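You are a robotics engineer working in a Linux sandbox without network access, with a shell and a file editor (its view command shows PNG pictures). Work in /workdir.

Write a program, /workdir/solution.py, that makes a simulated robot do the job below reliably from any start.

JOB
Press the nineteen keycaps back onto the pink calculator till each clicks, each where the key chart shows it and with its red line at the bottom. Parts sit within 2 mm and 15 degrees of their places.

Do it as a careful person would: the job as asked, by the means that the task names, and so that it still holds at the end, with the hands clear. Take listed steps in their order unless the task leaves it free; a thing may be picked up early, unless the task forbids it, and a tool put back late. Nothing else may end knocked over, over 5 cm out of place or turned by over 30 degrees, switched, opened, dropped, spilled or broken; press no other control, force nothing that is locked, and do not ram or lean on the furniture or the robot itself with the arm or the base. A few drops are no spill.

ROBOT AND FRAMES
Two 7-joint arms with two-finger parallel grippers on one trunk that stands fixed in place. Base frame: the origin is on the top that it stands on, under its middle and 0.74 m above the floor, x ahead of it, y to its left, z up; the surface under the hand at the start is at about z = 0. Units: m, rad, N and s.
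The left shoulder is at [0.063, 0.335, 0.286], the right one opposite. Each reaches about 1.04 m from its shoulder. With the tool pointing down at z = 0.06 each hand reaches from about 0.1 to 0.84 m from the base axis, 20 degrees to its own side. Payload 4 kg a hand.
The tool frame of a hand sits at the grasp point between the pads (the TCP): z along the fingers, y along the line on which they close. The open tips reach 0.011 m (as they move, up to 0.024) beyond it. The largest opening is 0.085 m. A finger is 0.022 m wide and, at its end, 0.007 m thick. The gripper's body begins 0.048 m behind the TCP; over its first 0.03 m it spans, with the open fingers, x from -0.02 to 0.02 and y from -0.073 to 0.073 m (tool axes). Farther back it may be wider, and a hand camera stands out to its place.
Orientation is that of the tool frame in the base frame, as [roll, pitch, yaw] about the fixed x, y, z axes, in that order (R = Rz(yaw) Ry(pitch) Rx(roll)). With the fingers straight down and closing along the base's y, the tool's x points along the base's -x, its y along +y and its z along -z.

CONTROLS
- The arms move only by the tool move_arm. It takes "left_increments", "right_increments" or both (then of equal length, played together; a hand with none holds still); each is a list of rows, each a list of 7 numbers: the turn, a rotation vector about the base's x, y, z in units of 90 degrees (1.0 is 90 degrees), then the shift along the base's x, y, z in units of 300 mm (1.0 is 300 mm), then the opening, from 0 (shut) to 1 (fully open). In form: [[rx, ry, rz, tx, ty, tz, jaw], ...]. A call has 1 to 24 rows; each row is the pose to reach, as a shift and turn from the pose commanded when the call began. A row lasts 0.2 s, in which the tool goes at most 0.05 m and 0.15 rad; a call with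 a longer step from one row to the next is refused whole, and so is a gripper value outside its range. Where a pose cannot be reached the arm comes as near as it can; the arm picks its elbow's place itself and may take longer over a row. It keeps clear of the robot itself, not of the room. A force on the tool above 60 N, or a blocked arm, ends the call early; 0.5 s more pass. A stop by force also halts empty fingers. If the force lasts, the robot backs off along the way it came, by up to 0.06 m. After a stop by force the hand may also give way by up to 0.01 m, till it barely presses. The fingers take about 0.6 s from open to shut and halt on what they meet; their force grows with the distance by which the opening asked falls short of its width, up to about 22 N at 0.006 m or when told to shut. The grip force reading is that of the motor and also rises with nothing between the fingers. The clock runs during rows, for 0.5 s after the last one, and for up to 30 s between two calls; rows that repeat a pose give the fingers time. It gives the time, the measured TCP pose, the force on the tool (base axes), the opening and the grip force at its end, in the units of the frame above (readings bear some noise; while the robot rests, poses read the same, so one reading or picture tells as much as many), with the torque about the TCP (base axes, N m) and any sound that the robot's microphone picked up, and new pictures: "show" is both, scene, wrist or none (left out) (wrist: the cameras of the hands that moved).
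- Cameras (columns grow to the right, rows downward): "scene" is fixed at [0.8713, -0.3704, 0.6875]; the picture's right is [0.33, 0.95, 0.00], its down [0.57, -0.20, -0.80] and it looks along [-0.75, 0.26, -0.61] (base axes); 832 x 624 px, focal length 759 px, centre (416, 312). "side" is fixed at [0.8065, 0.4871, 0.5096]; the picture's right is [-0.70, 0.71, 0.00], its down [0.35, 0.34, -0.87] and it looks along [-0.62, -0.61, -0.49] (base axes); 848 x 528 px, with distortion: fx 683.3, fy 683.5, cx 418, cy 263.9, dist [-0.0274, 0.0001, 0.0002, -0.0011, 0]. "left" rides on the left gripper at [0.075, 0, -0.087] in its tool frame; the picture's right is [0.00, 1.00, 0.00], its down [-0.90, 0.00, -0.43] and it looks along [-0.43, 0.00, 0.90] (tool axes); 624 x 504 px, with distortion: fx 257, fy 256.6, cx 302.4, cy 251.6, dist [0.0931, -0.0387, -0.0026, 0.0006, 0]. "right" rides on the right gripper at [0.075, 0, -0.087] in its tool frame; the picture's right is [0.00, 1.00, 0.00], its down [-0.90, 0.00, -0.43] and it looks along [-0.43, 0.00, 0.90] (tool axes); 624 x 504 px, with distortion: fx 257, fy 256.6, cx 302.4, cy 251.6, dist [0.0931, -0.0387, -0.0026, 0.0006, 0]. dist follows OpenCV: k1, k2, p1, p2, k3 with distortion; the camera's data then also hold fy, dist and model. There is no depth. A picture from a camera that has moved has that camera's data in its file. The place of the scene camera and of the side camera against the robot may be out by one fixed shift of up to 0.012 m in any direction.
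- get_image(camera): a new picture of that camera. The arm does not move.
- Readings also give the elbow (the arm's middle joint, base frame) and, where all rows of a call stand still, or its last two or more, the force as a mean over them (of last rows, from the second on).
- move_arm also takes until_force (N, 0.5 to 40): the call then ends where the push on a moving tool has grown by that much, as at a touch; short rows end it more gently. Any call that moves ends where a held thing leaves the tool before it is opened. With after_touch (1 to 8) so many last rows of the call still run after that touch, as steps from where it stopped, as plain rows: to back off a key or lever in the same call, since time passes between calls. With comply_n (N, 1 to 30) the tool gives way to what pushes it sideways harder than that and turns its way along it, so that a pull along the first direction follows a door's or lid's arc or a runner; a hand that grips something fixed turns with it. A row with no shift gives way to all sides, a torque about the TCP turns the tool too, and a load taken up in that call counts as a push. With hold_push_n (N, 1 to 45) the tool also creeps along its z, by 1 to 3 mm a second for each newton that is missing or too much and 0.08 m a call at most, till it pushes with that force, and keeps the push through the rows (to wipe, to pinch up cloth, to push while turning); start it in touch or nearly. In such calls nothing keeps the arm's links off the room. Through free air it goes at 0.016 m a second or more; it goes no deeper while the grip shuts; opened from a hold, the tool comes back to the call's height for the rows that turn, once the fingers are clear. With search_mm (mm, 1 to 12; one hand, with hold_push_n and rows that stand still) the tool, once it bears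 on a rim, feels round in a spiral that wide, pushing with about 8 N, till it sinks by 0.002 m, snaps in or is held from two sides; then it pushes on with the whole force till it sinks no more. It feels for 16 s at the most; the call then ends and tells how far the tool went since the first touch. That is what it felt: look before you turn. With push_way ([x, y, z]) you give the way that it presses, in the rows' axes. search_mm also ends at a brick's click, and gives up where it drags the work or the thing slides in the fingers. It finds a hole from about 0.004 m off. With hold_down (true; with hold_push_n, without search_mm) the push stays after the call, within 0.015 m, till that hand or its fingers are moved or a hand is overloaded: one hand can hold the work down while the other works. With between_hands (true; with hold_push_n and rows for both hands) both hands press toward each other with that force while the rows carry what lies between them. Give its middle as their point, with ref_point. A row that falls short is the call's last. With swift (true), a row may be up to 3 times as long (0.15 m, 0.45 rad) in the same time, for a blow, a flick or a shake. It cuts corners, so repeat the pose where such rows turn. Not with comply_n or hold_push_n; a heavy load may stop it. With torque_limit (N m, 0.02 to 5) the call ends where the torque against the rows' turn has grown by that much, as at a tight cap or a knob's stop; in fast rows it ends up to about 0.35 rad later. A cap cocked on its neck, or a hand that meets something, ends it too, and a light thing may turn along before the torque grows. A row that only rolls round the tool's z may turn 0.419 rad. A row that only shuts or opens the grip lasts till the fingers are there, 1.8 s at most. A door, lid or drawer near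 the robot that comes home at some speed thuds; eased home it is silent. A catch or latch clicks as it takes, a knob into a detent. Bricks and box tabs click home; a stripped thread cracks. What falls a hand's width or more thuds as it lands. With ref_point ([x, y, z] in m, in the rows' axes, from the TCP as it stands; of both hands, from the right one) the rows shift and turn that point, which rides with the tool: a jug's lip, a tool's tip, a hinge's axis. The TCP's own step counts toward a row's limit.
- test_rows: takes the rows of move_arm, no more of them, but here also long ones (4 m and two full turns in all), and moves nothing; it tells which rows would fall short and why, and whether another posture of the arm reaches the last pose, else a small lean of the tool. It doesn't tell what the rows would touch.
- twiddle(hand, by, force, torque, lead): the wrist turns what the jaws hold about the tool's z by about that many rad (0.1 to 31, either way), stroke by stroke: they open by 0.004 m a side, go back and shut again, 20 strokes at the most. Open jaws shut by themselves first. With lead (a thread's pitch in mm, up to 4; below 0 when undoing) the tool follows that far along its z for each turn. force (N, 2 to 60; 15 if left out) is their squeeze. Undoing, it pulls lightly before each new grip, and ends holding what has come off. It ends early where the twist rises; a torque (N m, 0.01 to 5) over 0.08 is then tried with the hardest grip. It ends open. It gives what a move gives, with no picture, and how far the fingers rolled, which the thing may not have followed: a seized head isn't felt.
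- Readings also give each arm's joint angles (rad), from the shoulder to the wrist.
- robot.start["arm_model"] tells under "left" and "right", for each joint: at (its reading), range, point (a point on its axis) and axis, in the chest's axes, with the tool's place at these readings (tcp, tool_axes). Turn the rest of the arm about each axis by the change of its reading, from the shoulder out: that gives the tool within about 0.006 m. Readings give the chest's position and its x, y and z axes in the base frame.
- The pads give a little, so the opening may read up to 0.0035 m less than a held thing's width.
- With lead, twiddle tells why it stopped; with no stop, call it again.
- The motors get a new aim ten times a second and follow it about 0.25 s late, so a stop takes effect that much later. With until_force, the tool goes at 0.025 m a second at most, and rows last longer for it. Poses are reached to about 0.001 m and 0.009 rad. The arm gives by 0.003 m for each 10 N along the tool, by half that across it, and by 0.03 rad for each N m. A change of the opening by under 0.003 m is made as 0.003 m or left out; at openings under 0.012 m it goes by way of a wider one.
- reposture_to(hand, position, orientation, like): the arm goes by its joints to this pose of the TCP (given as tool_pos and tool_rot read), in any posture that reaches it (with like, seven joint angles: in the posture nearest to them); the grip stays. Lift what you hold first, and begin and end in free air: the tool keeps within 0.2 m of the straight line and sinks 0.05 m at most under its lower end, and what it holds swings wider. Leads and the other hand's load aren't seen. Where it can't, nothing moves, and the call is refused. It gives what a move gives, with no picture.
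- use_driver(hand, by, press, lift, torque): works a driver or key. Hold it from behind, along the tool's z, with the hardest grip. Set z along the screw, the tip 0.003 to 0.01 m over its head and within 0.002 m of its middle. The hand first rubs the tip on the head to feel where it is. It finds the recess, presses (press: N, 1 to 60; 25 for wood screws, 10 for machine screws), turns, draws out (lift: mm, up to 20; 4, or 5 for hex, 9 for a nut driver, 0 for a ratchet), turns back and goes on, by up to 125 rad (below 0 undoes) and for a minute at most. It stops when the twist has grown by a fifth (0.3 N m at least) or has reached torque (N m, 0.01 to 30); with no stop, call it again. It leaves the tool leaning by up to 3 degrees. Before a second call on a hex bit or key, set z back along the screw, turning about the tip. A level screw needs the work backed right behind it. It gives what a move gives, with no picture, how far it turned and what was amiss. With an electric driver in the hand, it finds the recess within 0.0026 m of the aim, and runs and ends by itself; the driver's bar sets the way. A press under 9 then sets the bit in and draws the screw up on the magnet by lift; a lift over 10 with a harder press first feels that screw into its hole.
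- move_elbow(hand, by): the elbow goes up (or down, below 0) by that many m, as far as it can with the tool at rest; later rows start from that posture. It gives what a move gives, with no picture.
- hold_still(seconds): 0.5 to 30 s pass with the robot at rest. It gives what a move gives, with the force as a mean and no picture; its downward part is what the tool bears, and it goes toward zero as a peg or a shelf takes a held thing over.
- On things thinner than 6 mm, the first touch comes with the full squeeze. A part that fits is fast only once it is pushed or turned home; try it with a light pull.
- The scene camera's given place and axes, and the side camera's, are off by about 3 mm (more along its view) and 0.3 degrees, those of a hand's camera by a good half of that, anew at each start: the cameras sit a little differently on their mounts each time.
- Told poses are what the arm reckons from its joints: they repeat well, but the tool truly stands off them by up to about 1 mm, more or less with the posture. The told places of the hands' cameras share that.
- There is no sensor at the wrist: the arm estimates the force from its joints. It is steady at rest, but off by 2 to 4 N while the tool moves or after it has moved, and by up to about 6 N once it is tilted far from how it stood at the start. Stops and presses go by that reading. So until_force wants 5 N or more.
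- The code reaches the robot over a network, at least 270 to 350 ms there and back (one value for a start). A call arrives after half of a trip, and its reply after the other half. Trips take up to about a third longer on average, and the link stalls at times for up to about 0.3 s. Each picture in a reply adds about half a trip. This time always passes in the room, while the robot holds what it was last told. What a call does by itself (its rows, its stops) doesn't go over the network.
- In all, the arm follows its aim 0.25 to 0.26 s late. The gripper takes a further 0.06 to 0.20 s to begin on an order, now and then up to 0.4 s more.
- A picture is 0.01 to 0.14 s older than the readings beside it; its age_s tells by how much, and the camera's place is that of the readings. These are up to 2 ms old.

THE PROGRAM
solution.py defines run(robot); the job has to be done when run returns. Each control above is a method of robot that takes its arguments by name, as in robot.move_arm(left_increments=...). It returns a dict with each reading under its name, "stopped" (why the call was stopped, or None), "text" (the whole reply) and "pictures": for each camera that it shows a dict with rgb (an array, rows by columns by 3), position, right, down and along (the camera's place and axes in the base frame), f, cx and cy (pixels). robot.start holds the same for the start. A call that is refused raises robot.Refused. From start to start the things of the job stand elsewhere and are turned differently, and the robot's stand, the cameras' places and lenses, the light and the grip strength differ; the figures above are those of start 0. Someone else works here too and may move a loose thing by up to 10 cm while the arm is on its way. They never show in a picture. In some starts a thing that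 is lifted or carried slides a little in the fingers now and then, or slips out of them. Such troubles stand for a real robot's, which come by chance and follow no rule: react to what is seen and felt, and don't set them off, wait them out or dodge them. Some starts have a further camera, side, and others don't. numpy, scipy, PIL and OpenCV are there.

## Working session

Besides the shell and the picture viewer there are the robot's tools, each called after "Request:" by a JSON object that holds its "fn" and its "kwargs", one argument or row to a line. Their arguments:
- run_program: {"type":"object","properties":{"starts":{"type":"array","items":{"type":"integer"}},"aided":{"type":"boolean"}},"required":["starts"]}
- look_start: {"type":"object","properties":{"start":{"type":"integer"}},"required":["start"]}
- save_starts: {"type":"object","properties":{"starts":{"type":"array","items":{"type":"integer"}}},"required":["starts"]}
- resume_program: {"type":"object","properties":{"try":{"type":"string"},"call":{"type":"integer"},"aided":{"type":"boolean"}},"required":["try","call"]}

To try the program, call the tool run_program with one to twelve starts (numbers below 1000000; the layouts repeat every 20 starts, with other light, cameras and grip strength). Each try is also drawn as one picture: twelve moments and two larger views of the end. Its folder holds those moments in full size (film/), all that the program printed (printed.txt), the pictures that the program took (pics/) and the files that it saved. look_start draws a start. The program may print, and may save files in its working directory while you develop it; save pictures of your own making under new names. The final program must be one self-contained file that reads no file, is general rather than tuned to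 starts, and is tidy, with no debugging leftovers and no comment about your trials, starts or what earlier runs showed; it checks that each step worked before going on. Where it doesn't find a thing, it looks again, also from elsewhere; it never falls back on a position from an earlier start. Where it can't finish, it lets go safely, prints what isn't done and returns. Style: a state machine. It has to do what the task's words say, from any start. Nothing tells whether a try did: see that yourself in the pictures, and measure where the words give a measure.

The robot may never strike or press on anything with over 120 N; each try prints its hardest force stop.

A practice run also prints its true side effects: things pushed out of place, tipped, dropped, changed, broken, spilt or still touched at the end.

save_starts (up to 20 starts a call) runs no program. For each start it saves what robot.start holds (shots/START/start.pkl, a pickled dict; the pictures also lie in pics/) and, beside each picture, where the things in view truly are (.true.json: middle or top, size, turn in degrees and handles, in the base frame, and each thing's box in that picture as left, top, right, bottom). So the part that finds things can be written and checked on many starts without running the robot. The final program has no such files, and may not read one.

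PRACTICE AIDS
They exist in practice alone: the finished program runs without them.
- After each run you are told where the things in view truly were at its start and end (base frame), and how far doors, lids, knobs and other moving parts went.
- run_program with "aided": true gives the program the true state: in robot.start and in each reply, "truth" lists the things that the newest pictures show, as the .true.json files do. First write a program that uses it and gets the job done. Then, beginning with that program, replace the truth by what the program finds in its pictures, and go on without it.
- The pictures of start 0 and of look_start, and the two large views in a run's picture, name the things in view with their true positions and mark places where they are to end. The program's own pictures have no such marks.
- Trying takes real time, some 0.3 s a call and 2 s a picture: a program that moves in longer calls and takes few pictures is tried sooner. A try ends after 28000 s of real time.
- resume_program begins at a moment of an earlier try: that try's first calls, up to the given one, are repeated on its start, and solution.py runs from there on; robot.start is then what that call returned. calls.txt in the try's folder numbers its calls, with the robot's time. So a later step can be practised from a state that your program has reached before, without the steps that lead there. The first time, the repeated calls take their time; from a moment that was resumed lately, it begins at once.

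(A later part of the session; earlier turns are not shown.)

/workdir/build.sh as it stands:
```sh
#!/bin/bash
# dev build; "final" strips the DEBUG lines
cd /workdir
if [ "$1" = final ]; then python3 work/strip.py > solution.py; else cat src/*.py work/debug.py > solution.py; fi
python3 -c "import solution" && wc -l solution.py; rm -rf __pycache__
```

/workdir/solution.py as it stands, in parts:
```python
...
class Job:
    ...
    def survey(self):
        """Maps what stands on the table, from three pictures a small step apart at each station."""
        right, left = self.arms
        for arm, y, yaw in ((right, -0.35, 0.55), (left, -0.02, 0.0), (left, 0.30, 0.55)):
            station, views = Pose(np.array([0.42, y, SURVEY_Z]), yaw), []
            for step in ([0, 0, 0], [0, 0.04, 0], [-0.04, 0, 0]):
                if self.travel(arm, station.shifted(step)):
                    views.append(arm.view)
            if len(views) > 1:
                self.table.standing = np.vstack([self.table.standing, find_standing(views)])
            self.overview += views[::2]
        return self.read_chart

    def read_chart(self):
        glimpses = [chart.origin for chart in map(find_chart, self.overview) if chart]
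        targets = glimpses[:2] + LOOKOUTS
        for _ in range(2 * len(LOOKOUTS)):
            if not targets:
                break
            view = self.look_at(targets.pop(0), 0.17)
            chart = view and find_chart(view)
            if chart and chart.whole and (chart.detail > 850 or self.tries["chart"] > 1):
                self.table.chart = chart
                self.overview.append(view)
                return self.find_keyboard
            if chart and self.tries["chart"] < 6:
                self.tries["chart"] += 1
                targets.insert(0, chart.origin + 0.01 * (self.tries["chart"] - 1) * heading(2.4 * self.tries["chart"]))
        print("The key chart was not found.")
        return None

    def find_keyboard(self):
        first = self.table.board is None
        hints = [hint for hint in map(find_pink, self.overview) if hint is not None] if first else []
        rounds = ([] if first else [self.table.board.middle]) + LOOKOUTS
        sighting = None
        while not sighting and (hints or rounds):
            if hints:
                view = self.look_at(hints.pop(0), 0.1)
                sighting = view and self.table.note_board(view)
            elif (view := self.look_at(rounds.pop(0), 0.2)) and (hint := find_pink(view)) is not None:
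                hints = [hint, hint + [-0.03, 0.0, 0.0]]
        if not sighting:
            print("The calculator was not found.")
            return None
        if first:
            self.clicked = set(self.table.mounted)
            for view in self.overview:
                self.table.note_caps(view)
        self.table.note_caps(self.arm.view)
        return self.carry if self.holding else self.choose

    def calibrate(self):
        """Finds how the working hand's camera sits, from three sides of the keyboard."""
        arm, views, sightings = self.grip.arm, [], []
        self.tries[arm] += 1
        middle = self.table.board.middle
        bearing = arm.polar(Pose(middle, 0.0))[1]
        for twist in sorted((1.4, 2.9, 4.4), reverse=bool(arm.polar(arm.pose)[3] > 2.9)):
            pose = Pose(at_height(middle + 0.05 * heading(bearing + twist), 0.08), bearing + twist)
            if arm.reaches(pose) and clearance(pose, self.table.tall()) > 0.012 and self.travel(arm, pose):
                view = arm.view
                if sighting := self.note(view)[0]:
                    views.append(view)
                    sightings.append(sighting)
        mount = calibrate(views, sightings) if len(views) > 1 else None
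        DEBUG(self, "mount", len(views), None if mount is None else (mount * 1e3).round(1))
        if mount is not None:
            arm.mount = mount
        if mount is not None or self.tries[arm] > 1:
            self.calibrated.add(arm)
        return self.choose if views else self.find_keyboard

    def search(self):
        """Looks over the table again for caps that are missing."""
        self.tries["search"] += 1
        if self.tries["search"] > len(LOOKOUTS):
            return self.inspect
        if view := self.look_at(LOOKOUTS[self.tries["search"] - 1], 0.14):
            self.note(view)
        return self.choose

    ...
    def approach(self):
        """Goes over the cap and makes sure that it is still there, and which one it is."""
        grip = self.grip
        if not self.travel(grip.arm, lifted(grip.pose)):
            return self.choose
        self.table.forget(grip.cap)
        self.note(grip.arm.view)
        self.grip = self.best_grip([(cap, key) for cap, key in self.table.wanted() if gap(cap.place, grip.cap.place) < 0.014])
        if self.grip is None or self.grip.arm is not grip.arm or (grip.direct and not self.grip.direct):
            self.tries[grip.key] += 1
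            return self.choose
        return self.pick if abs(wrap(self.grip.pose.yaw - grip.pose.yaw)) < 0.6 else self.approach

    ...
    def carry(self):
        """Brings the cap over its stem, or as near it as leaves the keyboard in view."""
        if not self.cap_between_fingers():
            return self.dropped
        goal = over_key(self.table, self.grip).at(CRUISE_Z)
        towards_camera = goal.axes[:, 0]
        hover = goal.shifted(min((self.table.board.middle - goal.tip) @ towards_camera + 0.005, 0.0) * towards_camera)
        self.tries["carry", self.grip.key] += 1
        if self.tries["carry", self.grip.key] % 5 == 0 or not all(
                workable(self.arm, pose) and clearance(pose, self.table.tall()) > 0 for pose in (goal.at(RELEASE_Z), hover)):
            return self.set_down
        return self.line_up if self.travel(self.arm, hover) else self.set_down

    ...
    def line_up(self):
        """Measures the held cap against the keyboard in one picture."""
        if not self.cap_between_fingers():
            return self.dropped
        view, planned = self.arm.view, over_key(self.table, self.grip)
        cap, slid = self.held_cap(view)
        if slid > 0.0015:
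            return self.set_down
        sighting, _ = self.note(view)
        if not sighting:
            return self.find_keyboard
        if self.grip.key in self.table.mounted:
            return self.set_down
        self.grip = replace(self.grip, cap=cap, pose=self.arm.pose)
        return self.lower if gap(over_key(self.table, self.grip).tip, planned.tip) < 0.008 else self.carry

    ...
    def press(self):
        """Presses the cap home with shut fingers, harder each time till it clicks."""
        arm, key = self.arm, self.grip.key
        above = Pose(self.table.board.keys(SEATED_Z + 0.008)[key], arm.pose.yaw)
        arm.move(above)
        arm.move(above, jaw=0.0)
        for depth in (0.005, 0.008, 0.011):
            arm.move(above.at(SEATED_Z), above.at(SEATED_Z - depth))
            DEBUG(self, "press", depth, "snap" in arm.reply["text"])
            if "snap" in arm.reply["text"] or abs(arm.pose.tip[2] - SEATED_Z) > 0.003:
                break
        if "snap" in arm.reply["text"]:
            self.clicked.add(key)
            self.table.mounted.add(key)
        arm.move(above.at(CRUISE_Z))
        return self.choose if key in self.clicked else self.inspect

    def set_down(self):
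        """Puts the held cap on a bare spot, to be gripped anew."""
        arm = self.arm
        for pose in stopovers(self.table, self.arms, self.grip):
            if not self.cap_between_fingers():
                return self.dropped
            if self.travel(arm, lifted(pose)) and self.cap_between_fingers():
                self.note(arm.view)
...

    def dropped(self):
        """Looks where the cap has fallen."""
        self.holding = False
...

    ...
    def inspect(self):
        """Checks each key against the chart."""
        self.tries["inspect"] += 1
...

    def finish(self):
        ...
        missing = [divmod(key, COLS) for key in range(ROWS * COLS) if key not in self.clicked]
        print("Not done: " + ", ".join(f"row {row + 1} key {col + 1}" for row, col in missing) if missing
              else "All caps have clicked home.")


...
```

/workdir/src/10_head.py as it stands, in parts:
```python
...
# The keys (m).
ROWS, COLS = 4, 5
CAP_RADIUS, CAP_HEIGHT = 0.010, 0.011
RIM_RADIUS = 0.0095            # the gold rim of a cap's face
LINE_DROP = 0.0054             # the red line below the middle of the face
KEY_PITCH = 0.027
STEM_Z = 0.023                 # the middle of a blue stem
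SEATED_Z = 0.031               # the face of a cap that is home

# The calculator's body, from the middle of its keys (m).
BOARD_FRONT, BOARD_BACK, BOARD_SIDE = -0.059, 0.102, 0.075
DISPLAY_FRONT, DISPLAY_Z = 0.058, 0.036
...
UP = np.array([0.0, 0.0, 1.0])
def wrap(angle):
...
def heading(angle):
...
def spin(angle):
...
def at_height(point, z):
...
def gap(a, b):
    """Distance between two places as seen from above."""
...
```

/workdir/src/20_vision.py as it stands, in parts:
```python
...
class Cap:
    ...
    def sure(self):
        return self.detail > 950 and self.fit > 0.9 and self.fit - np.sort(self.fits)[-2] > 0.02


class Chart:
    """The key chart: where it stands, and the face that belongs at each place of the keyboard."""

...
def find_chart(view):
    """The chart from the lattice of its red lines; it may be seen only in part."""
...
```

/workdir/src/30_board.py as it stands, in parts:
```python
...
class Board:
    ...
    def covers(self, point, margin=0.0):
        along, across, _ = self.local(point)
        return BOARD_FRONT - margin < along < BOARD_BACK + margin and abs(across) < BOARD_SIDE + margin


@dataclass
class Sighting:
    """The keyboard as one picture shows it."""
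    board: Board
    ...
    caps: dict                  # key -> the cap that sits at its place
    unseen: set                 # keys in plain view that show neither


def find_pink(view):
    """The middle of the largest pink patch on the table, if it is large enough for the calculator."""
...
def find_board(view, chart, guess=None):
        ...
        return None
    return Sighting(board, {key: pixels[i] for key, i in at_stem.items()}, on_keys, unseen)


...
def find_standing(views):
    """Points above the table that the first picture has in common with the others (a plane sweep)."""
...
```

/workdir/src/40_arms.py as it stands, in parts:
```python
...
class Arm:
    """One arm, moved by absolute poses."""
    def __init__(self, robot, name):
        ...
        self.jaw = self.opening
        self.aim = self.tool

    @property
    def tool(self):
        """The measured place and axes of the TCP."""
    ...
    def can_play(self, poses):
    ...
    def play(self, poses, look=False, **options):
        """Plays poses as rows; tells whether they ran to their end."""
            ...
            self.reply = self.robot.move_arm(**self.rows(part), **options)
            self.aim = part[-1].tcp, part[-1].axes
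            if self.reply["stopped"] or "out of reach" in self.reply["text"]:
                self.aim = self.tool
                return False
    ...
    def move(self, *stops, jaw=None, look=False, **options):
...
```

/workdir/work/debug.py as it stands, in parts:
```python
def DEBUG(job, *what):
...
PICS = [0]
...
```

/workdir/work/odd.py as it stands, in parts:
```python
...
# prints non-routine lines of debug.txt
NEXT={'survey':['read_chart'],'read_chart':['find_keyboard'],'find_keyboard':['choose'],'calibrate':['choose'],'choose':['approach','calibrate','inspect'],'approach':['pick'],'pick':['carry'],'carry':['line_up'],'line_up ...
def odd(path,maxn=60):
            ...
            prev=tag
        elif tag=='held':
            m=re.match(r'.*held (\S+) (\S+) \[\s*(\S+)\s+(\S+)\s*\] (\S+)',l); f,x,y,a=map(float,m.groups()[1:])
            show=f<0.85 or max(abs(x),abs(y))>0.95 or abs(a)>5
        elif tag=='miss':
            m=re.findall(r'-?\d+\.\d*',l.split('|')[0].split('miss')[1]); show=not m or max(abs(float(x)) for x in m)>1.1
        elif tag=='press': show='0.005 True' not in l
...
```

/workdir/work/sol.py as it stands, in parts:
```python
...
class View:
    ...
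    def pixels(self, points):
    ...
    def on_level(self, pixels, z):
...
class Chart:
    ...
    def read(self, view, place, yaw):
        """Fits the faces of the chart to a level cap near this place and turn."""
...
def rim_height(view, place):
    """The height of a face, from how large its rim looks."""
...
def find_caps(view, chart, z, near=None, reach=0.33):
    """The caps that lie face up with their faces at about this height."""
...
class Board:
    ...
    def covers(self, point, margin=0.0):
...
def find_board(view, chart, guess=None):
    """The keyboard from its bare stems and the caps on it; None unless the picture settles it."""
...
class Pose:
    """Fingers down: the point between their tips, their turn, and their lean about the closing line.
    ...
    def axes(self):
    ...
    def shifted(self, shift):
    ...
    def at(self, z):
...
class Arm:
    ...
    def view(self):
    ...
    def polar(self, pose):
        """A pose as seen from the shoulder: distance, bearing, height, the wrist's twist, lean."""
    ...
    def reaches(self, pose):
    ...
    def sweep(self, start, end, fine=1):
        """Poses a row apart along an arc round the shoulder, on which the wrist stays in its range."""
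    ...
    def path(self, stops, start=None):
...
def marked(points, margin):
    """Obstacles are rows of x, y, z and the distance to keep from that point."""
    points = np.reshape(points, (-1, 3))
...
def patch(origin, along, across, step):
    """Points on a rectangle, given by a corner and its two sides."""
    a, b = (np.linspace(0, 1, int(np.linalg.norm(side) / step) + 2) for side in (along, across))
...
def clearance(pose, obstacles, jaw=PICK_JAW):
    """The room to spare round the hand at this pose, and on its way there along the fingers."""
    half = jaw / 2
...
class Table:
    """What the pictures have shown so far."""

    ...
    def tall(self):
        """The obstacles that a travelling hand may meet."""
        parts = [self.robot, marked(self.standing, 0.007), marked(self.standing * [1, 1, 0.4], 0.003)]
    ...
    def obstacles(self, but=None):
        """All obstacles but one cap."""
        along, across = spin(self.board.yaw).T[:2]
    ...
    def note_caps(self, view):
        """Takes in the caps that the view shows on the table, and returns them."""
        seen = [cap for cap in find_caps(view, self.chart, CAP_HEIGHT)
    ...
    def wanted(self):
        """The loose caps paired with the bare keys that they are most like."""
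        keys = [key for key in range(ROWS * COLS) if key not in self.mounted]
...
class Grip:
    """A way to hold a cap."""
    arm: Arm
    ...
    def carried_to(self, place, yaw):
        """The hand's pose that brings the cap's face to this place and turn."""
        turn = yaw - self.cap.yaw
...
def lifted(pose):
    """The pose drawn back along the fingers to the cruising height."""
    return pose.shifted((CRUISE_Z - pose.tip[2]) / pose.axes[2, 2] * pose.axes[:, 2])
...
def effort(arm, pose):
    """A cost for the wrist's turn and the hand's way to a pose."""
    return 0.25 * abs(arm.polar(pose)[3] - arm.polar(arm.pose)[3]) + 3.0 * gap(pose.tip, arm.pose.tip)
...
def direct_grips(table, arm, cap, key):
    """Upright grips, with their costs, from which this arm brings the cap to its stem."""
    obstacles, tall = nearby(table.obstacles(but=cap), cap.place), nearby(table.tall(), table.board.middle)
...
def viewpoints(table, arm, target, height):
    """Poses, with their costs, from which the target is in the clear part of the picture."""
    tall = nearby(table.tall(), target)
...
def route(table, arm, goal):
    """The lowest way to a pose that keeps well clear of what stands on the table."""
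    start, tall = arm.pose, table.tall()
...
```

```bash
cd /workdir && cp -r src src_v1
python3 - <<'E'
import re
p='src/10_head.py'; s=open(p).read()
s=s.replace('''STEM_Z = 0.023                 # the middle of a blue stem
SEATED_Z = 0.031               # the face of a cap that is home
''','''HOUSING_Z = 0.020              # the top of a key's housing
STEM_Z, STEM_TOP = 0.023, 0.0255
RESTING_Z = 0.0321             # the face of a cap that rests on its stem
SEATED_Z = 0.031               # the face of a cap that is home
''')
open(p,'w').write(s)
E
cat > src/50_table.py <<'E'
# ---------------------------------------------------------------------------------------------
# What is known of the table, and the room that a hand needs on it
# ---------------------------------------------------------------------------------------------

PICK_JAW, RELEASE_JAW = 0.030, 0.026


def marked(points, margin):
    """Obstacles are rows of x, y, z and the distance to keep from that point."""
    points = np.reshape(points, (-1, 3))
    return np.c_[points, np.full(len(points), margin)]


def ring(middle, radius, count=12):
    return [middle + radius * heading(angle) for angle in np.linspace(0, 2 * np.pi, count, endpoint=False)]


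def patch(origin, along, across, step):
    """Points on a rectangle, given by a corner and its two sides."""
    a, b = (np.linspace(0, 1, int(np.linalg.norm(side) / step) + 2) for side in (along, across))
    return origin + a[:, None, None] * along + b[None, :, None] * across


def robot_body(arms):
    """The feet of the arms, and the mast between them with its bracket."""
    feet = [ring(at_height(arm.shoulder, z), 0.047) for arm in arms for z in (0.03, 0.1, 0.2, 0.3)]
    mast = [ring(np.array([x, 0.0, z]), radius) for x, z, radius in (
        (0.0, 0.04, 0.048), (0.0, 0.1, 0.04), (-0.02, 0.15, 0.018), (-0.04, 0.2, 0.018), (-0.07, 0.3, 0.018))]
    bracket = patch(np.array([0.04, -0.026, 0.1]), np.array([0.03, 0, 0]), np.array([0, 0.052, 0]), 0.015)
    return np.vstack([marked(feet, 0.015), marked(mast, 0.004), marked(bracket, -0.0002)])


def clearance(pose, obstacles, jaw=PICK_JAW):
    """The room to spare round the hand at this pose, and on its way there along the fingers."""
    half = jaw / 2
    rear, front, side, foot = np.array([                 # towards the camera, sideways, above the tips
        (-0.011, 0.011, half + 0.0075, 0.0),             # pads
        (-0.014, 0.014, half + 0.016, 0.020),            # fingers
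        (-0.020, 0.020, half + 0.034, 0.037),
        (-0.020, 0.020, 0.068, 0.060),
        (-0.040, 0.040, 0.045, 0.085),                   # body
        (0.000, 0.100, 0.025, 0.088),                    # camera
        (-0.048, 0.098, 0.048, 0.150)]).T[:, :, None]    # wrist
    x, y, z = ((obstacles[:, :3] - pose.tip) @ pose.axes).T
    outside = np.maximum([np.maximum(rear - x, x - front), np.abs(y) - side, foot + z], 0.0)
    return float((np.linalg.norm(outside, axis=0).min(0) - obstacles[:, 3]).min(initial=1.0))


class Table:
    """What the pictures have shown so far."""

    def __init__(self, arms):
        self.chart = None
        self.board = None
        self.mounted = set()        # keys whose cap is home
        self.loose = []             # caps that lie face up on the table
        self.strays = []            # caps that lie in some other way
        self.spots = []             # places where caps have lain, so where the table is bare and level
        self.standing = np.zeros((0, 3))
        self.robot = robot_body(arms)

    def tall(self):
        """The obstacles that a travelling hand may meet."""
        parts = [self.robot, marked(self.standing, 0.007), marked(self.standing * [1, 1, 0.4], 0.003)]
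        if self.chart:
            up, left, _ = self.chart.axes
            corner = self.chart.origin - 0.056 * up - 0.080 * left
            parts.append(marked(patch(corner, 0.146 * up, 0.160 * left, 0.008), 0.004))
        return np.vstack(parts)

    def over_keys(self):
        """The obstacles for a hand that sets a cap on its stem."""
        faces = [ring(place, CAP_RADIUS + 0.0012) for place in self.board.keys(SEATED_Z)[list(self.mounted)]]
        return np.vstack([self.tall(), marked(faces, 0.0002)])

    def obstacles(self, but=None):
        """All obstacles but one cap."""
        along, across = spin(self.board.yaw).T[:2]
        corner = self.board.middle - BOARD_SIDE * across + HOUSING_Z * UP
        deck = patch(corner + BOARD_FRONT * along, (DISPLAY_FRONT - BOARD_FRONT) * along, 2 * BOARD_SIDE * across, 0.008)
        display = patch(corner + DISPLAY_FRONT * along, (BOARD_BACK - DISPLAY_FRONT) * along + (DISPLAY_Z - HOUSING_Z) * UP,
                        2 * BOARD_SIDE * across, 0.008)
        caps = ([at_height(cap.place, CAP_RADIUS) for cap in self.loose if cap is not but]
                + [stray.middle for stray in self.strays if stray is not but])
        return np.vstack([self.over_keys(), marked(deck, 0.002), marked(display, 0.002),
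                          marked(self.board.keys(STEM_Z), 0.003), marked(caps, CAP_RADIUS + 0.0015)])

    def note_board(self, view):
        sighting = find_board(view, self.chart, self.board)
        if sighting:
            if self.board is None:
                self.mounted = {key for key in sighting.caps if sighting.in_place(key)}
            self.board = sighting.board
            self.mounted -= set(sighting.stems)
            self.standing = self.standing[[z > DISPLAY_Z + 0.015 or not self.board.covers(np.array([x, y, z]), 0.015)
                                           for x, y, z in self.standing]]
        return sighting

    def note_caps(self, view):
        """Takes in the caps that the view shows on the table, and returns them."""
        seen = [cap for cap in find_caps(view, self.chart, CAP_HEIGHT)
                if abs(rim_height(view, cap.place) - CAP_HEIGHT) < 0.06 * view.position[2]
                and not self.board.covers(view.on_level(view.pixels(cap.place), SEATED_Z)[0], -0.008)]
        for cap in seen:
            there = [old for old in self.loose if gap(old.place, cap.place) < 0.014]
            if there and there[0].detail > 1.15 * cap.detail and gap(there[0].place, cap.place) < 0.006:
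                continue
            self.loose = [old for old in self.loose if gap(old.place, cap.place) >= 0.014
                          and not (old.key == cap.key and old.sure and cap.sure)] + [cap]
            if all(gap(spot, cap.place) > 0.015 for spot in self.spots):
                self.spots.append(at_height(cap.place, 0.0))
        return seen

    def forget(self, cap):
        self.loose = [other for other in self.loose if other is not cap]
        self.strays = [other for other in self.strays if other is not cap]

    def wanted(self):
        """The loose caps paired with the bare keys that they are most like."""
        keys = [key for key in range(KEYS) if key not in self.mounted]
        if not self.loose or not keys:
            return []
        caps, columns = linear_sum_assignment([cap.fits[keys] for cap in self.loose], maximize=True)
        pairs = [(self.loose[i], self.loose[i].key if self.loose[i].sure else keys[j]) for i, j in zip(caps, columns)]
        return [(cap, key) for cap, key in pairs if key in keys]


E
cat > src/60_plan.py <<'E'
# ---------------------------------------------------------------------------------------------
# Planning
# ---------------------------------------------------------------------------------------------

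CRUISE_Z = 0.048               # at this height the tips and a held cap pass over the calculator
SURVEY_Z = 0.25
YAWS = np.linspace(-np.pi, np.pi, 24, endpoint=False)

# How far the tips reach down a cap, and the height of its face when they let it go on the stem.
# The shallow grip keeps the tips above neighbours that leave no room for a finger.
DEEP, SHALLOW = (0.0075, RESTING_Z + 0.0017), (0.0035, SEATED_Z + 0.004)


@dataclass
class Grip:
    """A way to hold a cap."""
    arm: Arm
    cap: Cap
    key: int
    pose: Pose
    release: float = None       # the face's height on the stem; None for a grip that is of no use there

    def carried_to(self, place, yaw):
        """The hand's pose that brings the cap's face to this place and turn."""
        turn = yaw - self.cap.yaw
        return Pose(place + spin(turn) @ (self.pose.tip - self.cap.place), self.pose.yaw + turn, self.pose.lean)

    def on_stem(self, board):
        return self.carried_to(board.keys(self.release)[self.key], board.yaw)


def boxed_in(key):
    """Whether a key is one of the few that, left to the last, leave all others room for a deep grip."""
    return all(index % 2 for index in divmod(key, COLS))


def lifted(pose):
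    """The pose drawn back along the fingers to the cruising height."""
    return pose.shifted((max(CRUISE_Z, pose.tip[2] + 0.02) - pose.tip[2]) / pose.axes[2, 2] * pose.axes[:, 2])


def workable(arm, pose):
    return arm.reaches(pose) and arm.reaches(lifted(pose))


def nearby(obstacles, point):
    return obstacles[np.linalg.norm(obstacles[:, :2] - point[:2], axis=1) < 0.3]


def effort(arm, pose):
    """A cost for the wrist's turn and the hand's way to a pose."""
    return 0.25 * abs(arm.polar(pose)[3] - arm.polar(arm.pose)[3]) + 3.0 * gap(pose.tip, arm.pose.tip)


def direct_grips(table, arm, cap, key):
    """Upright grips, with their costs, from which this arm brings the cap to its stem."""
    board = table.board
    obstacles, over_keys = nearby(table.obstacles(but=cap), cap.place), nearby(table.over_keys(), board.middle)
    tall = nearby(table.tall(), board.middle)
    for yaw in YAWS:
        for penalty, (depth, release) in ((0.0, DEEP), (2.5, SHALLOW)):
            grip = Grip(arm, cap, key, Pose(cap.place - depth * UP, yaw), release)
            goal = grip.on_stem(board)
            if workable(arm, grip.pose) and workable(arm, goal) and clearance(goal, over_keys, RELEASE_JAW) > 0:
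                room = min(clearance(grip.pose, obstacles), clearance(goal, tall, RELEASE_JAW))
                keys_in_view = min((board.middle - goal.tip) @ goal.axes[:, 0], 0.0)
                if room > 0:
                    yield effort(arm, grip.pose) + penalty - 150 * min(room, 0.008) - 10 * keys_in_view, grip
                    break


def relay_grips(table, arm, cap, key):
    """Grips, with their costs, that serve to bring the cap to a better place."""
    obstacles = nearby(table.obstacles(but=cap), cap.place)
    for lean in (0.0, 0.25, -0.25, 0.45, -0.45, 0.6, -0.55):
        for yaw in YAWS:
            pose = Pose(at_height(cap.place, 0.002 + 0.011 * abs(np.sin(lean))), yaw, lean)
            if workable(arm, pose) and (room := clearance(pose, obstacles)) > 0:
                cost = effort(arm, pose) - 200 * min(room, 0.012) + 2 * abs(lean)
                yield cost, Grip(arm, cap, key, pose)


def free_spots(table, start, room):
    """The spots with so much room round them, those on the way from start to the keyboard first."""
    obstacles = table.obstacles()
    spots = [spot for spot in table.spots
             if (np.linalg.norm(obstacles[:, :2] - spot[:2], axis=1) - obstacles[:, 3]).min() > room]
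    return sorted(spots, key=lambda spot: gap(spot, start) + gap(spot, table.board.middle))


def stopovers(table, arms, grip):
    """Poses that set a held cap down, first those after which it can be gripped for its stem."""
    obstacles, others = table.obstacles(), []
    for spot in free_spots(table, grip.arm.pose.tip, 0.022):
        for turn in sorted(YAWS[::2], key=abs):
            cap = replace(grip.cap, place=at_height(spot, CAP_HEIGHT), yaw=grip.cap.yaw + turn)
            pose = grip.carried_to(cap.place, cap.yaw)
            if workable(grip.arm, pose) and clearance(pose, nearby(obstacles, spot)) > 0.004:
                if any(any(direct_grips(table, arm, cap, grip.key)) for arm in arms):
                    yield pose
                    break
                others.append(pose)
    yield from others


def viewpoints(table, arm, target, height):
    """Poses, with their costs, from which the target is in the clear part of the picture."""
    tall = nearby(table.tall(), target)
    for rise, aside in [(rise, aside) for rise in (0.0, 0.05, 0.11) for aside in (0.0, -0.07, 0.07)]:
        for yaw in YAWS:
            pose = Pose(at_height(target + spin(yaw) @ [0.055, aside, 0.0], height + rise), yaw)
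            if arm.reaches(pose) and clearance(pose, tall) > 0.012:
                yield effort(arm, pose) + 25 * rise + 12 * abs(aside), pose


def route(table, arm, goal):
    """The lowest way to a pose that keeps well clear of what stands on the table."""
    start, tall = arm.pose, table.tall()
    ways = []
    for height in (CRUISE_Z, 0.08, 0.12, 0.16, 0.2, SURVEY_Z):
        a, b = (pose.at(max(pose.tip[2], height)) for pose in (start, goal))
        room = min(clearance(pose, tall) for pose in [a, *arm.sweep(a, b, fine=3)])
        stops = [pose for pose, near in ((a, start), (b, goal)) if pose.tip[2] > near.tip[2] + 0.003] + [goal]
        ways.append((min(room, 0.015) - 0.03 * height, stops))
        if room > 0.015:
            break
    return arm.path(max(ways, key=lambda way: way[0])[1])


E
grep -n "ROWS \* COLS" src/*.py | head -20; head -c 600 runs/010_start1/debug.txt; grep -n "lower\|press\|miss" runs/010_start1/debug.txt | sed -n 1,10p | cut -c1-150
```

```text
src/20_vision.py:148:        self.whole = len(cells) == ROWS * COLS
src/70_job.py:176:        if len(self.table.mounted) == ROWS * COLS:
src/70_job.py:329:        if len(self.table.mounted) < ROWS * COLS and self.tries["search"] <= len(LOOKOUTS):
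src/70_job.py:337:        missing = [divmod(key, COLS) for key in range(ROWS * COLS) if key not in self.clicked]
   0.0 r survey | [ 458.1 -445.4  310.3] tw0.27 q7 -2.47 ln-0.00 op85.1  0 0   
  33.0 l read_chart | [379.9 299.6 250.5] tw0.66 q7 2.47 ln-0.00 op30.4  0 0   
  40.0 l find_keyboard | [ 260.6 -315.7  170.4] tw1.28 q7 1.78 ln-0.00 op30.4  0 0   
  49.4 l choose | [262.7  80.2 100.2] tw2.74 q7 0.43 ln0.00 op30.4  17 1   
  49.4 l calibrate | [262.7  80.2 100.2] tw2.74 q7 0.43 ln0.00 op30.4 key 9 D 17 1   
  64.7 l mount 3 [ 1.4 -1.6 -1.1  1.4  0.4  0.4] | [159.6  24.1  80.2] tw4.54 q7 -1.05 ln-0.00 op30.4 key 9 D 19 1   
  64.7 l choose | [159.6  24.1  80.2] tw4.54 q7 -1.05 ln-0.00 op30.4 key 913:  78.3 l lower | [165.   29.9  48.3] tw4.75 q7 -1.11 ln-0.00 op19.9 key 17 D 18 1   
15:  81.3 l miss [ 0.1 -0.3] | [167.4  28.5  31.8] tw4.74 q7 -1.05 ln-0.00 op19.9 key 17 D 18 1   
16:  82.9 l press | [167.4  28.3  32. ] tw4.74 q7 -1.05 ln-0.00 op26.4 key 17 D 18 1   
17:  86.5 l press 0.005 True | [167.1  27.8  30.6] tw4.74 q7 -1.05 ln-0.00 op0.0 key 17 D 18 1   snap
28: 111.7 l lower | [167.1   2.   48.3] tw4.93 q7 -1.27 ln0.00 op19.6 key 18 D 17 2   
30: 114.7 l miss [-0. -0.] | [167.    1.6  31.8] tw4.94 q7 -1.24 ln0.00 op19.6 key 18 D 17 2   
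31: 116.3 l press | [167.    1.7  31.7] tw4.94 q7 -1.24 ln0.00 op25.6 key 18 D 17 2   
32: 120.1 l press 0.005 True | [167.5   1.9  30.9] tw4.94 q7 -1.22 ln-0.00 op0.0 key 18 D 17 2   snap
39: 135.2 l lower | [167.8  84.   47.5] tw4.91 q7 -1.18 ln-0.00 op19.6 key 15 D 16 3   
41: 138.3 l miss [-0.   0.1] | [167.1  82.8  31.8] tw4.91 q7 -1.11 ln-0.00 op19.6 key 15 D 16 3   
```

```bash
cd /workdir && python3 - <<'E'
def sub(p,a,b,n=1):
    s=open(p).read(); assert a in s,(p,a); open(p,'w').write(s.replace(a,b) if n==0 else s.replace(a,b,n))
sub('src/10_head.py','ROWS, COLS = 4, 5\n','ROWS, COLS = 4, 5\nKEYS = ROWS * COLS\n')
sub('src/20_vision.py','len(cells) == ROWS * COLS','len(cells) == KEYS')
sub('src/30_board.py','''        return BOARD_FRONT - margin < along < BOARD_BACK + margin and abs(across) < BOARD_SIDE + margin
''','''        return BOARD_FRONT - margin < along < BOARD_BACK + margin and abs(across) < BOARD_SIDE + margin

    def bears(self, cap, key):
        """Whether the cap is that of the key and sits on its stem."""
        return cap.could_be(key) and gap(cap.place, self.keys(0.0)[key]) < 0.002
''')
sub('src/30_board.py','''    unseen: set                 # keys in plain view that show neither
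''','')
sub('src/30_board.py','on_keys, unseen)','on_keys)')
sub('src/20_vision.py','''np.sort(self.fits)[-2] > 0.02
''','''np.sort(self.fits)[-2] > 0.02

    def could_be(self, key):
        return self.fits[key] > max(0.8, self.fit - 0.025)
''')
sub('src/50_table.py','{key for key in sighting.caps if sighting.in_place(key)}','{key for key, cap in sighting.caps.items() if sighting.board.bears(cap, key)}')
sub('src/50_table.py','''    def tall(self):
        """The obstacles that a travelling hand may meet."""
        parts = [self.robot, marked(self.standing, 0.007), marked(self.standing * [1, 1, 0.4], 0.003)]
''','''    def tall(self, but=None):
        """The obstacles that a travelling hand may meet."""
        parts = [self.robot, marked(self.standing, 0.007), marked(self.standing * [1, 1, 0.4], 0.003),
                 marked([stray.middle for stray in self.strays if stray is not but], CAP_RADIUS + 0.003)]
''')
sub('src/50_table.py','def over_keys(self):','def over_keys(self, but=None):')
sub('src/50_table.py','np.vstack([self.tall(), marked(faces','np.vstack([self.tall(but), marked(faces')
sub('src/50_table.py','''        caps = ([at_height(cap.place, CAP_RADIUS) for cap in self.loose if cap is not but]
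                + [stray.middle for stray in self.strays if stray is not but])
        return np.vstack([self.over_keys(),''','''        caps = [at_height(cap.place, CAP_RADIUS) for cap in self.loose if cap is not but]
        return np.vstack([self.over_keys(but),''')
sub('src/40_arms.py','''        self.aim = self.tool

''','''        self.aim = self.tool
        self.clicked = False        # whether a click was heard since this was last cleared

''')
sub('src/40_arms.py','''            self.aim = part[-1].tcp, part[-1].axes
''','''            self.aim = part[-1].tcp, part[-1].axes
            self.clicked |= "snap" in self.reply["text"]
''')
E
cat > src/70_job.py <<'E'
# ---------------------------------------------------------------------------------------------
# The job, as a state machine: each state is a method that returns the next one
# ---------------------------------------------------------------------------------------------

LOOKOUTS = [np.array([x, y, 0.0]) for x, ys in ((0.30, (-0.2, -0.4, 0.0, 0.2, 0.4)), (0.16, (0.15, -0.15, -0.48, 0.48)),
                                                (0.46, (0.4, 0.2, 0.0, -0.2, -0.4))) for y in ys]
MAX_STEPS = 1500


class Job:
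    def __init__(self, robot):
        self.arms = [Arm(robot, name) for name in ("right", "left")]
        self.arm = self.arms[0]         # the arm at work
        self.table = Table(self.arms)
        self.overview = []              # the pictures of the first look round
        self.parked, self.calibrated = set(), set()
        self.barred = []                # arms and poses that proved out of reach
        self.grip = None
        self.holding = False
        self.suspect = None             # where a cap may have gone astray
        self.lookouts = []              # where the search is yet to look
        self.tries = Counter()

    def run(self):
        state = self.survey
        for _ in range(MAX_STEPS):
            DEBUG(self, state.__name__)
            state = state()
            if state is None:
                break
        self.finish()

    def count(self, what):
        self.tries[what] += 1
        return self.tries[what]

    # Moving and looking -----------------------------------------------------------------------

    def park(self, arm):
        for bearing in (0.6, 0.3, 0.0):
            tip = at_height(arm.shoulder + 0.42 * heading(bearing * arm.side), 0.33)
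            poses = route(self.table, arm, Pose(tip, bearing * arm.side + np.clip(arm.polar(arm.pose)[3], 1.0, 5.2)))
            if arm.can_play(poses) and arm.play(poses):
                self.parked.add(arm)
                return

    def travel(self, arm, goal, onward=None):
        """Takes a hand to a pose and a picture there, provided that it can go onward from it."""
        for other in self.arms:
            if other is not arm and other not in self.parked:
                self.park(other)
        if not self.holding:
            arm.jaw = PICK_JAW
        poses = route(self.table, arm, goal)
        if not arm.can_play(poses + ([onward] if onward else [])):
            DEBUG(self, "barred", arm.name, goal.tip.round(3), round(arm.polar(goal)[3], 2), goal.lean)
            self.barred.append((arm, onward or goal))
            return False
        self.arm = arm
        self.parked.discard(arm)
        return arm.play(poses, look=True)

    def allowed(self, arm, pose):
        return not any(arm is other and gap(pose.tip, barred.tip) < 0.02 and abs(wrap(pose.yaw - barred.yaw)) < 0.4
                       and abs(pose.lean - barred.lean) < 0.05 and pose.tip[2] < barred.tip[2] + 0.02
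                       for other, barred in self.barred)

    def cheapest(self, options):
        """The cheapest of (cost, arm, poses, choice) that is not known to be out of reach."""
        ranked = sorted(options, key=lambda option: option[0] + 1.5 * (option[1] is not self.arm))
        return next((choice for _, arm, poses, choice in ranked if all(self.allowed(arm, pose) for pose in poses)), None)

    def look_at(self, target, height, arms=None, unlike=()):
        """A picture of the target from about this height and from another side than the given yaws, or None."""
        arms = arms or ([self.arm] if self.holding else self.arms)
        options = [(cost, arm, [pose], (arm, pose)) for arm in arms for cost, pose in viewpoints(self.table, arm, target, height)
                   if all(abs(wrap(pose.yaw - yaw)) > 1.4 for yaw in unlike)]
        for _ in range(8):
            choice = self.cheapest(options)
            if choice and self.travel(*choice):
                return self.arm.view
        return None

    def look_round(self, target, height, arms=None):
        """Pictures of the target from up to three sides, all by one hand."""
        views, yaws = [], []
        while len(views) < 3 and (view := self.look_at(target, height, [self.arm] if views else arms, yaws)):
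            views.append(view)
            yaws.append(self.arm.pose.yaw)
        return views

    def note(self, view):
        sighting = self.table.note_board(view)
        self.table.note_caps(view)
        return sighting

    # Getting to know the table ----------------------------------------------------------------

    def survey(self):
        """Maps what stands on the table, from three pictures a small step apart at each station."""
        right, left = self.arms
        for arm, y, yaw in ((right, -0.35, 0.55), (left, -0.02, 0.0), (left, 0.30, 0.55)):
            station, views = Pose(np.array([0.42, y, SURVEY_Z]), yaw), []
            for step in ([0, 0, 0], [0, 0.04, 0], [-0.04, 0, 0]):
                if self.travel(arm, station.shifted(step)):
                    views.append(arm.view)
            if len(views) > 1:
                self.table.standing = np.vstack([self.table.standing, find_standing(views)])
            self.overview += views[::2]
        return self.read_chart

    def read_chart(self):
        glimpses = [chart.origin for chart in map(find_chart, self.overview) if chart]
        targets = glimpses[:2] + LOOKOUTS
        for _ in range(2 * len(LOOKOUTS)):
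            if not targets:
                break
            view = self.look_at(targets.pop(0), 0.17)
            chart = view and find_chart(view)
            if chart and chart.whole and (chart.detail > 850 or self.tries["chart"] > 1):
                self.table.chart = chart
                self.overview.append(view)
                return self.find_keyboard
            if chart and (count := self.count("chart")) <= 6:
                targets.insert(0, chart.origin + 0.01 * (count - 1) * heading(2.4 * count))
        print("The key chart was not found.")
        return None

    def find_keyboard(self):
        first = self.table.board is None
        hints = [hint for hint in map(find_pink, self.overview) if hint is not None] if first else []
        rounds = ([] if first else [self.table.board.middle]) + LOOKOUTS
        sighting = None
        while not sighting and (hints or rounds):
            if hints:
                view = self.look_at(hints.pop(0), 0.1)
                sighting = view and self.table.note_board(view)
            elif (view := self.look_at(rounds.pop(0), 0.2)) and (hint := find_pink(view)) is not None:
                hints = [hint, hint + [-0.03, 0.0, 0.0]]
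        if not sighting:
            print("The calculator was not found.")
            return None
        for view in (self.overview if first else []) + [self.arm.view]:
            self.table.note_caps(view)
        return self.carry if self.holding else self.choose

    def calibrate(self):
        """Finds how the working hand's camera sits, from three sides of the keyboard."""
        arm = self.grip.arm
        seen = [(view, sighting) for view in self.look_round(self.table.board.middle, 0.08, [arm])
                if (sighting := self.note(view))]
        mount = calibrate(*zip(*seen)) if len(seen) > 1 else None
        DEBUG(self, "mount", len(seen), None if mount is None else (mount * 1e3).round(1))
        if mount is not None:
            arm.mount = mount
        if mount is not None or self.count(arm) > 2:
            self.calibrated.add(arm)
        return self.choose if seen else self.find_keyboard

    def search(self):
        """Looks over the table again for caps that are missing."""
        if not self.lookouts:
            rounds = self.count("search")
            if rounds > 3:
                return None
            self.barred = []
            self.lookouts = [self.table.board.middle] + [place + 0.04 * (rounds - 1) * heading(2.4 * rounds) for place in LOOKOUTS]
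        if view := self.look_at(self.lookouts.pop(0), 0.14):
            self.note(view)
        return self.choose

    # One cap ----------------------------------------------------------------------------------

    def best_grip(self, wanted):
        board = self.table.board
        for last in (False, True):
            for grips in (direct_grips, relay_grips):
                grip = self.cheapest((cost, arm, [grip.pose] + ([grip.on_stem(board)] if grip.release else []), grip)
                                     for cap, key in wanted if boxed_in(key) == last
                                     for arm in self.arms for cost, grip in grips(self.table, arm, cap, key))
                if grip:
                    return grip
        return None

    def choose(self):
        if len(self.table.mounted) == KEYS:
            return self.inspect
        self.grip = self.best_grip([(cap, key) for cap, key in self.table.wanted() if self.tries[key] < 12])
        if self.grip is None:
            return self.search
        return self.approach if self.grip.arm in self.calibrated else self.calibrate

    def approach(self):
        """Goes over the cap and makes sure that it is still there, and which one it is."""
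        grip = self.grip
        if not self.travel(grip.arm, lifted(grip.pose), grip.pose):
            return self.choose
        self.table.forget(grip.cap)
        self.note(grip.arm.view)
        self.grip = self.best_grip([(cap, key) for cap, key in self.table.wanted() if gap(cap.place, grip.cap.place) < 0.014])
        if self.grip is None or self.grip.arm is not grip.arm or (grip.release and not self.grip.release):
            self.count(grip.key)
            return self.choose
        return self.pick if abs(wrap(self.grip.pose.yaw - grip.pose.yaw)) < 0.6 else self.approach

    def grasp(self, pose):
        """Goes down round a cap, shuts the fingers and lifts it; gives the pose of the grip, or None."""
        arm = self.arm
        arm.move(lifted(pose))
        if arm.move(pose, until_force=10) and np.linalg.norm(arm.pose.tip - pose.tip) < 0.002:
            arm.move(pose, jaw=0.0)
            self.holding = self.cap_between_fingers()
        reached = arm.pose
        if not self.holding:
            arm.move(reached, jaw=PICK_JAW)
        arm.move(lifted(pose))
        return reached if self.holding else None

    def cap_between_fingers(self):
        return abs(self.arm.opening - 2 * CAP_RADIUS) < 0.003

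    def pick(self):
        grip = self.grip
        self.count(grip.key)
        pose = self.grasp(grip.pose)
        if pose is None:
            return self.approach if self.tries[grip.key] < 12 else self.choose
        aside = (grip.cap.place - pose.tip) @ pose.axes[:, 1] * pose.axes[:, 1]
        self.table.forget(grip.cap)
        self.grip = replace(grip, cap=replace(grip.cap, place=grip.cap.place - aside), pose=pose)
        self.arm.clicked = False
        return self.carry if grip.release else self.set_down

    def carry(self):
        """Brings the cap over its stem, or as near it as leaves the keyboard in view."""
        if not self.cap_between_fingers():
            return self.dropped
        table, goal = self.table, self.grip.on_stem(self.table.board)
        towards_camera = goal.axes[:, 0]
        hover = goal.at(CRUISE_Z).shifted(min((table.board.middle - goal.tip) @ towards_camera + 0.005, 0.0) * towards_camera)
        if (self.count(("carry", self.grip.key)) % 5 == 0 or not workable(self.arm, goal)
                or clearance(goal, table.over_keys(), RELEASE_JAW) <= 0):
            return self.set_down
        if not (self.arm.reaches(hover) and clearance(hover, table.tall()) > 0.004):
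            hover = goal.at(CRUISE_Z)
        return self.line_up if self.travel(self.arm, hover, goal) else self.set_down

    def regard_held_cap(self, view):
        """Takes in where the picture shows the cap in the fingers; tells whether it still sits well."""
        grip, pose = self.grip, self.arm.pose
        place = pose.tip + pose.axes @ grip.pose.axes.T @ (grip.cap.place - grip.pose.tip)
        yaw = grip.cap.yaw + pose.yaw - grip.pose.yaw
        caps = find_caps(view, self.table.chart, place[2], place, 0.004) + [self.table.chart.read(view, place, yaw)]
        cap = max((cap for cap in caps if gap(cap.place, place) < 0.005), key=lambda cap: cap.fit, default=None)
        DEBUG(self, "held", cap and cap.key, cap and round(cap.fit, 2), cap and ((cap.place - place) @ pose.axes * 1e3).round(1)[:2],
              cap and round(np.degrees(wrap(cap.yaw - yaw)), 1))
        if cap is None or not cap.could_be(grip.key) or gap(cap.place, place) > 0.002:
            return False
        self.grip = replace(grip, cap=cap, pose=pose)
        return True

    def line_up(self):
        """Measures the held cap against the keyboard in one picture."""
        if not self.cap_between_fingers():
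            return self.dropped
        view, planned = self.arm.view, self.grip.on_stem(self.table.board)
        if not self.regard_held_cap(view):
            return self.set_down
        if not self.note(view):
            return self.find_keyboard
        goal = self.grip.on_stem(self.table.board)
        if gap(goal.tip, planned.tip) > 0.008 or abs(wrap(goal.yaw - planned.yaw)) > 0.15:
            return self.carry
        self.arm.move(goal.at(CRUISE_Z))
        return self.lower

    def lower(self):
        """Sets the cap on its stem, and lets go once a picture shows it there."""
        arm, table = self.arm, self.table
        for tolerance in (0.0009, 0.0012, 0.0015):
            goal = self.grip.on_stem(table.board)
            arm.move(goal.at(CRUISE_Z - 0.010))
            if not self.cap_between_fingers():
                return self.dropped
            arrived = arm.move(goal, look=True) and arm.pose.tip[2] < goal.tip[2] + 0.0012
            if not self.cap_between_fingers():
                return self.dropped
            table.note_board(arm.view)
            if not arrived or not self.regard_held_cap(arm.view):
                break
            miss = gap(self.grip.cap.place, table.board.keys(0.0)[self.grip.key])
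            DEBUG(self, "miss", round(miss * 1e3, 1))
            if miss < tolerance:
                arm.move(goal, jaw=RELEASE_JAW)
                self.holding = False
                return self.straighten
            if miss > 0.005:
                break
            arm.move(goal.at(CRUISE_Z - 0.010))
        arm.move(arm.pose.at(CRUISE_Z))
        return self.carry

    def straighten(self):
        """Makes sure that the cap rests on its stem, and turns it with the finger tips if it is askew."""
        arm, table, key = self.arm, self.table, self.grip.key
        yaw = arm.pose.yaw
        for _ in range(6):
            arm.move(Pose(table.board.keys(CRUISE_Z)[key], yaw), look=True)
            view = arm.view
            table.note_board(view)
            place = table.board.keys(RESTING_Z)[key]
            caps = [cap for cap in find_caps(view, table.chart, RESTING_Z, place, 0.002) if table.board.bears(cap, key)]
            DEBUG(self, "rests", [(round(c.fit, 2), round(gap(c.place, place) * 1e3, 1), round(np.degrees(wrap(c.yaw - table.board.yaw)))) for c in caps])
            if not caps:
                self.suspect = place
                return self.examine
            askew = wrap(table.board.yaw - caps[0].yaw)
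            if abs(askew) < 0.13:
                break
            turn = np.clip(askew, -0.8, 0.8)
            yaw_from = yaw - turn * (not arm.reaches(Pose(place, yaw + turn)))
            arm.move(Pose(place + 0.004 * UP, yaw_from), jaw=0.0)
            arm.move(Pose(place - 0.0006 * UP, yaw_from))
            arm.move(Pose(place - 0.0006 * UP, yaw_from + turn))
            arm.move(Pose(place + 0.004 * UP, yaw_from + turn))
            arm.jaw = RELEASE_JAW
        return self.press

    def press(self):
        """Presses the cap home with shut fingers, harder each time till it clicks."""
        arm, key = self.arm, self.grip.key
        above = Pose(self.table.board.keys(SEATED_Z + 0.008)[key], arm.pose.yaw)
        arm.move(above, jaw=0.0)
        arm.move(above)
        for depth in (0.005, 0.008, 0.011):
            arm.move(above.at(SEATED_Z), above.at(SEATED_Z - depth))
            DEBUG(self, "press", depth, arm.clicked)
            level = abs(arm.pose.tip[2] - SEATED_Z) < 0.0025
            if arm.clicked or not level:
                break
        home = level and (arm.clicked or arm.pose.tip[2] < SEATED_Z)
        arm.move(above.at(CRUISE_Z))
        if not home:
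            self.suspect = above.tip
            return self.examine
        self.table.mounted.add(key)
        self.tries["search"] = 0
        return self.choose

    def set_down(self):
        """Puts the held cap on a bare spot, to be gripped anew."""
        arm = self.arm
        for pose in stopovers(self.table, self.arms, self.grip):
            if not self.cap_between_fingers():
                return self.dropped
            if self.allowed(arm, pose) and self.travel(arm, lifted(pose), pose) and self.cap_between_fingers():
                self.note(arm.view)
                if clearance(pose, self.table.obstacles()) > 0.002:
                    break
        else:
            return self.dropped if not self.cap_between_fingers() else None
        arm.move(pose.shifted(0.0003 * UP), until_force=6)
        arm.move(arm.pose, jaw=PICK_JAW)
        self.holding = False
        arm.move(lifted(pose), look=True)
        self.note(arm.view)
        return self.choose

    def dropped(self):
        """Looks where the cap has fallen."""
        self.holding = False
        self.suspect = self.arm.pose.tip
        self.arm.move(self.arm.pose.at(max(self.suspect[2], 0.07)))
        return self.examine

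    def examine(self):
        for view in self.look_round(self.suspect, 0.075):
            self.note(view)
        return self.choose

    # The end ----------------------------------------------------------------------------------

    def inspect(self):
        """Checks each key against the chart."""
        view = self.look_at(self.table.board.middle, 0.08)
        sighting = view and self.note(view)
        if sighting:
            keys = sighting.board.keys(0.0)
            DEBUG(self, "final", [(k, c.key, round(gap(c.place, keys[k]) * 1e3, 1), round(np.degrees(wrap(c.yaw - sighting.board.yaw)))) for k, c in sighting.caps.items()])
        return self.choose if len(self.table.mounted) < KEYS else None

    def finish(self):
        for arm in self.arms:
            if arm not in self.parked:
                self.park(arm)
        missing = [divmod(key, COLS) for key in range(KEYS) if key not in self.table.mounted]
        print("Not done: " + ", ".join(f"row {row + 1} key {col + 1}" for row, col in missing) if missing
              else "All caps have clicked home.")


def run(robot):
    Job(robot).run()
E
python3 - <<'E'
p='/workdir/work/debug.py'; s=open(p).read()
s=s.replace("""f"key {g.key} {'D' if g.direct else 'R'}" if g else \"\"""","""f"key {g.key} {'R' if not g.release else 'S' if g.release == SHALLOW[1] else 'D'}" if g else \"\"""")
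open(p,'w').write(s)
p='/workdir/work/odd.py'; s=open(p).read()
s=s.replace("'lower':['press'],","'lower':['straighten'],'straighten':['press'],")
s=s.replace("""        elif tag=='held':
""","""        elif tag=='held' and 'None' in l: show=True
        elif tag=='rests':
            T=eval(l.split('rests')[1].split('|')[0]); show=not T or T[0][0]<0.88 or T[0][1]>1.0 or abs(T[0][2])>6
        elif tag=='held':
""").replace("max(abs(x),abs(y))>0.95","max(abs(x),abs(y))>1.25").replace("for x in m)>1.1","for x in m)>0.89")
open(p,'w').write(s)
E
cat > work/exp4.py <<'E'

import pickle
class Exp(Job):
    rng=np.random.default_rng(5)
    def until(self,state,stop):
        while not stop(state):
            DEBUG(self,state.__name__); state=state()
        return state
    def go(self):
        T=self.table; rng=self.rng=np.random.default_rng(int(abs(self.arm.pose.tip[1])*1e4))
        self.until(self.survey,lambda s:s.__name__=='choose' and len(T.mounted)>=4)
        # display profile by touch
        A=self.arm
        for along in (0.057,0.066,0.075,0.09):
            p=Pose(T.board.middle+spin(T.board.yaw)@[along-0.007,0.0135,CRUISE_Z],A.pose.yaw+wrap(T.board.yaw+np.pi/2-A.pose.yaw+np.pi/2)%np.pi-np.pi/2)
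            if A.reaches(p) and self.travel(A,p):
                A.move(p,jaw=0); A.move(p.at(0.016),until_force=6); DEBUG(self,'TOUCH',along); A.move(p)
        # askew releases
        for err in (0.5,-1.4):
            self.until(self.choose,lambda s:s.__name__=='lower')
            g=self.grip.on_stem(T.board); A=self.arm
            g=Pose(at_height(g.tip,0.0315),g.yaw+(err if A.reaches(Pose(g.tip,g.yaw+err)) else -err))
            A.move(g.at(CRUISE_Z)); A.move(g); A.move(g,jaw=RELEASE_JAW); self.holding=False; A.move(g.at(CRUISE_Z))
            self.until(self.straighten,lambda s:s.__name__=='choose')
        self.until(self.choose,lambda s:s.__name__=='choose' and len(T.mounted)>=9)
        log=[]; used=[]
        for i in range(9):
            A=self.arm
            for _ in range(6):
                opts=[(c+3*abs(g.pose.lean-(0,0.45,-0.45)[i%3]),a,[g.pose],g) for cap,key in T.wanted() if key not in used for a in self.arms for c,g in relay_grips(T,a,cap,key)]
                g=self.cheapest(opts)
                if g is None: return
                if self.travel(g.arm,lifted(g.pose),g.pose): break
            A=self.arm; T.forget(g.cap); used.append(g.key)
            self.note(A.view); c=[c for c in T.loose if gap(c.place,g.cap.place)<0.014]
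            if not c: continue
            T.forget(c[0])
            if self.grasp(replace(g.pose,tip=at_height(c[0].place,g.pose.tip[2]))) is None: continue
            for _ in range(60):
                onb=i%2==0
                at=T.board.middle+rng.uniform(-0.06,0.07,3) if onb else T.spots[rng.integers(len(T.spots))]+rng.uniform(-0.02,0.02,3)
                p=Pose(at_height(at,0.068 if onb else 0.055),rng.uniform(-3.14,3.14),rng.uniform(-0.4,0.8))
                if A.reaches(p) and clearance(p,T.tall())>0.02 and self.travel(A,p): break
            else: continue
            A.move(p,jaw=PICK_JAW); self.holding=False; A.move(p.at(0.08)); A.robot.hold_still(seconds=2)
            views=[]; yaws=[]; truth=[]
            while len(views)<3 and (v:=self.look_at(at_height(at,0),0.075,[A],yaws)):
                views.append(PICS[0]); yaws.append(A.pose.yaw); truth.append(A.reply.get('truth')); self.note(v)
            DEBUG(self,'STRAY',views)
            log.append(dict(views=views,truth=truth,at=at,key=g.key,mount=A.mount,board=(T.board.middle,T.board.yaw),mounted=set(T.mounted),loose=[c.place for c in T.loose]))
            pickle.dump(log,open('strays.pkl','wb'))

def _run(robot):
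    e=Exp(robot); e.go()
E
./build.sh && cat src/*.py work/debug.py work/exp4.py > solution.py
```

```text
1366 solution.py
```

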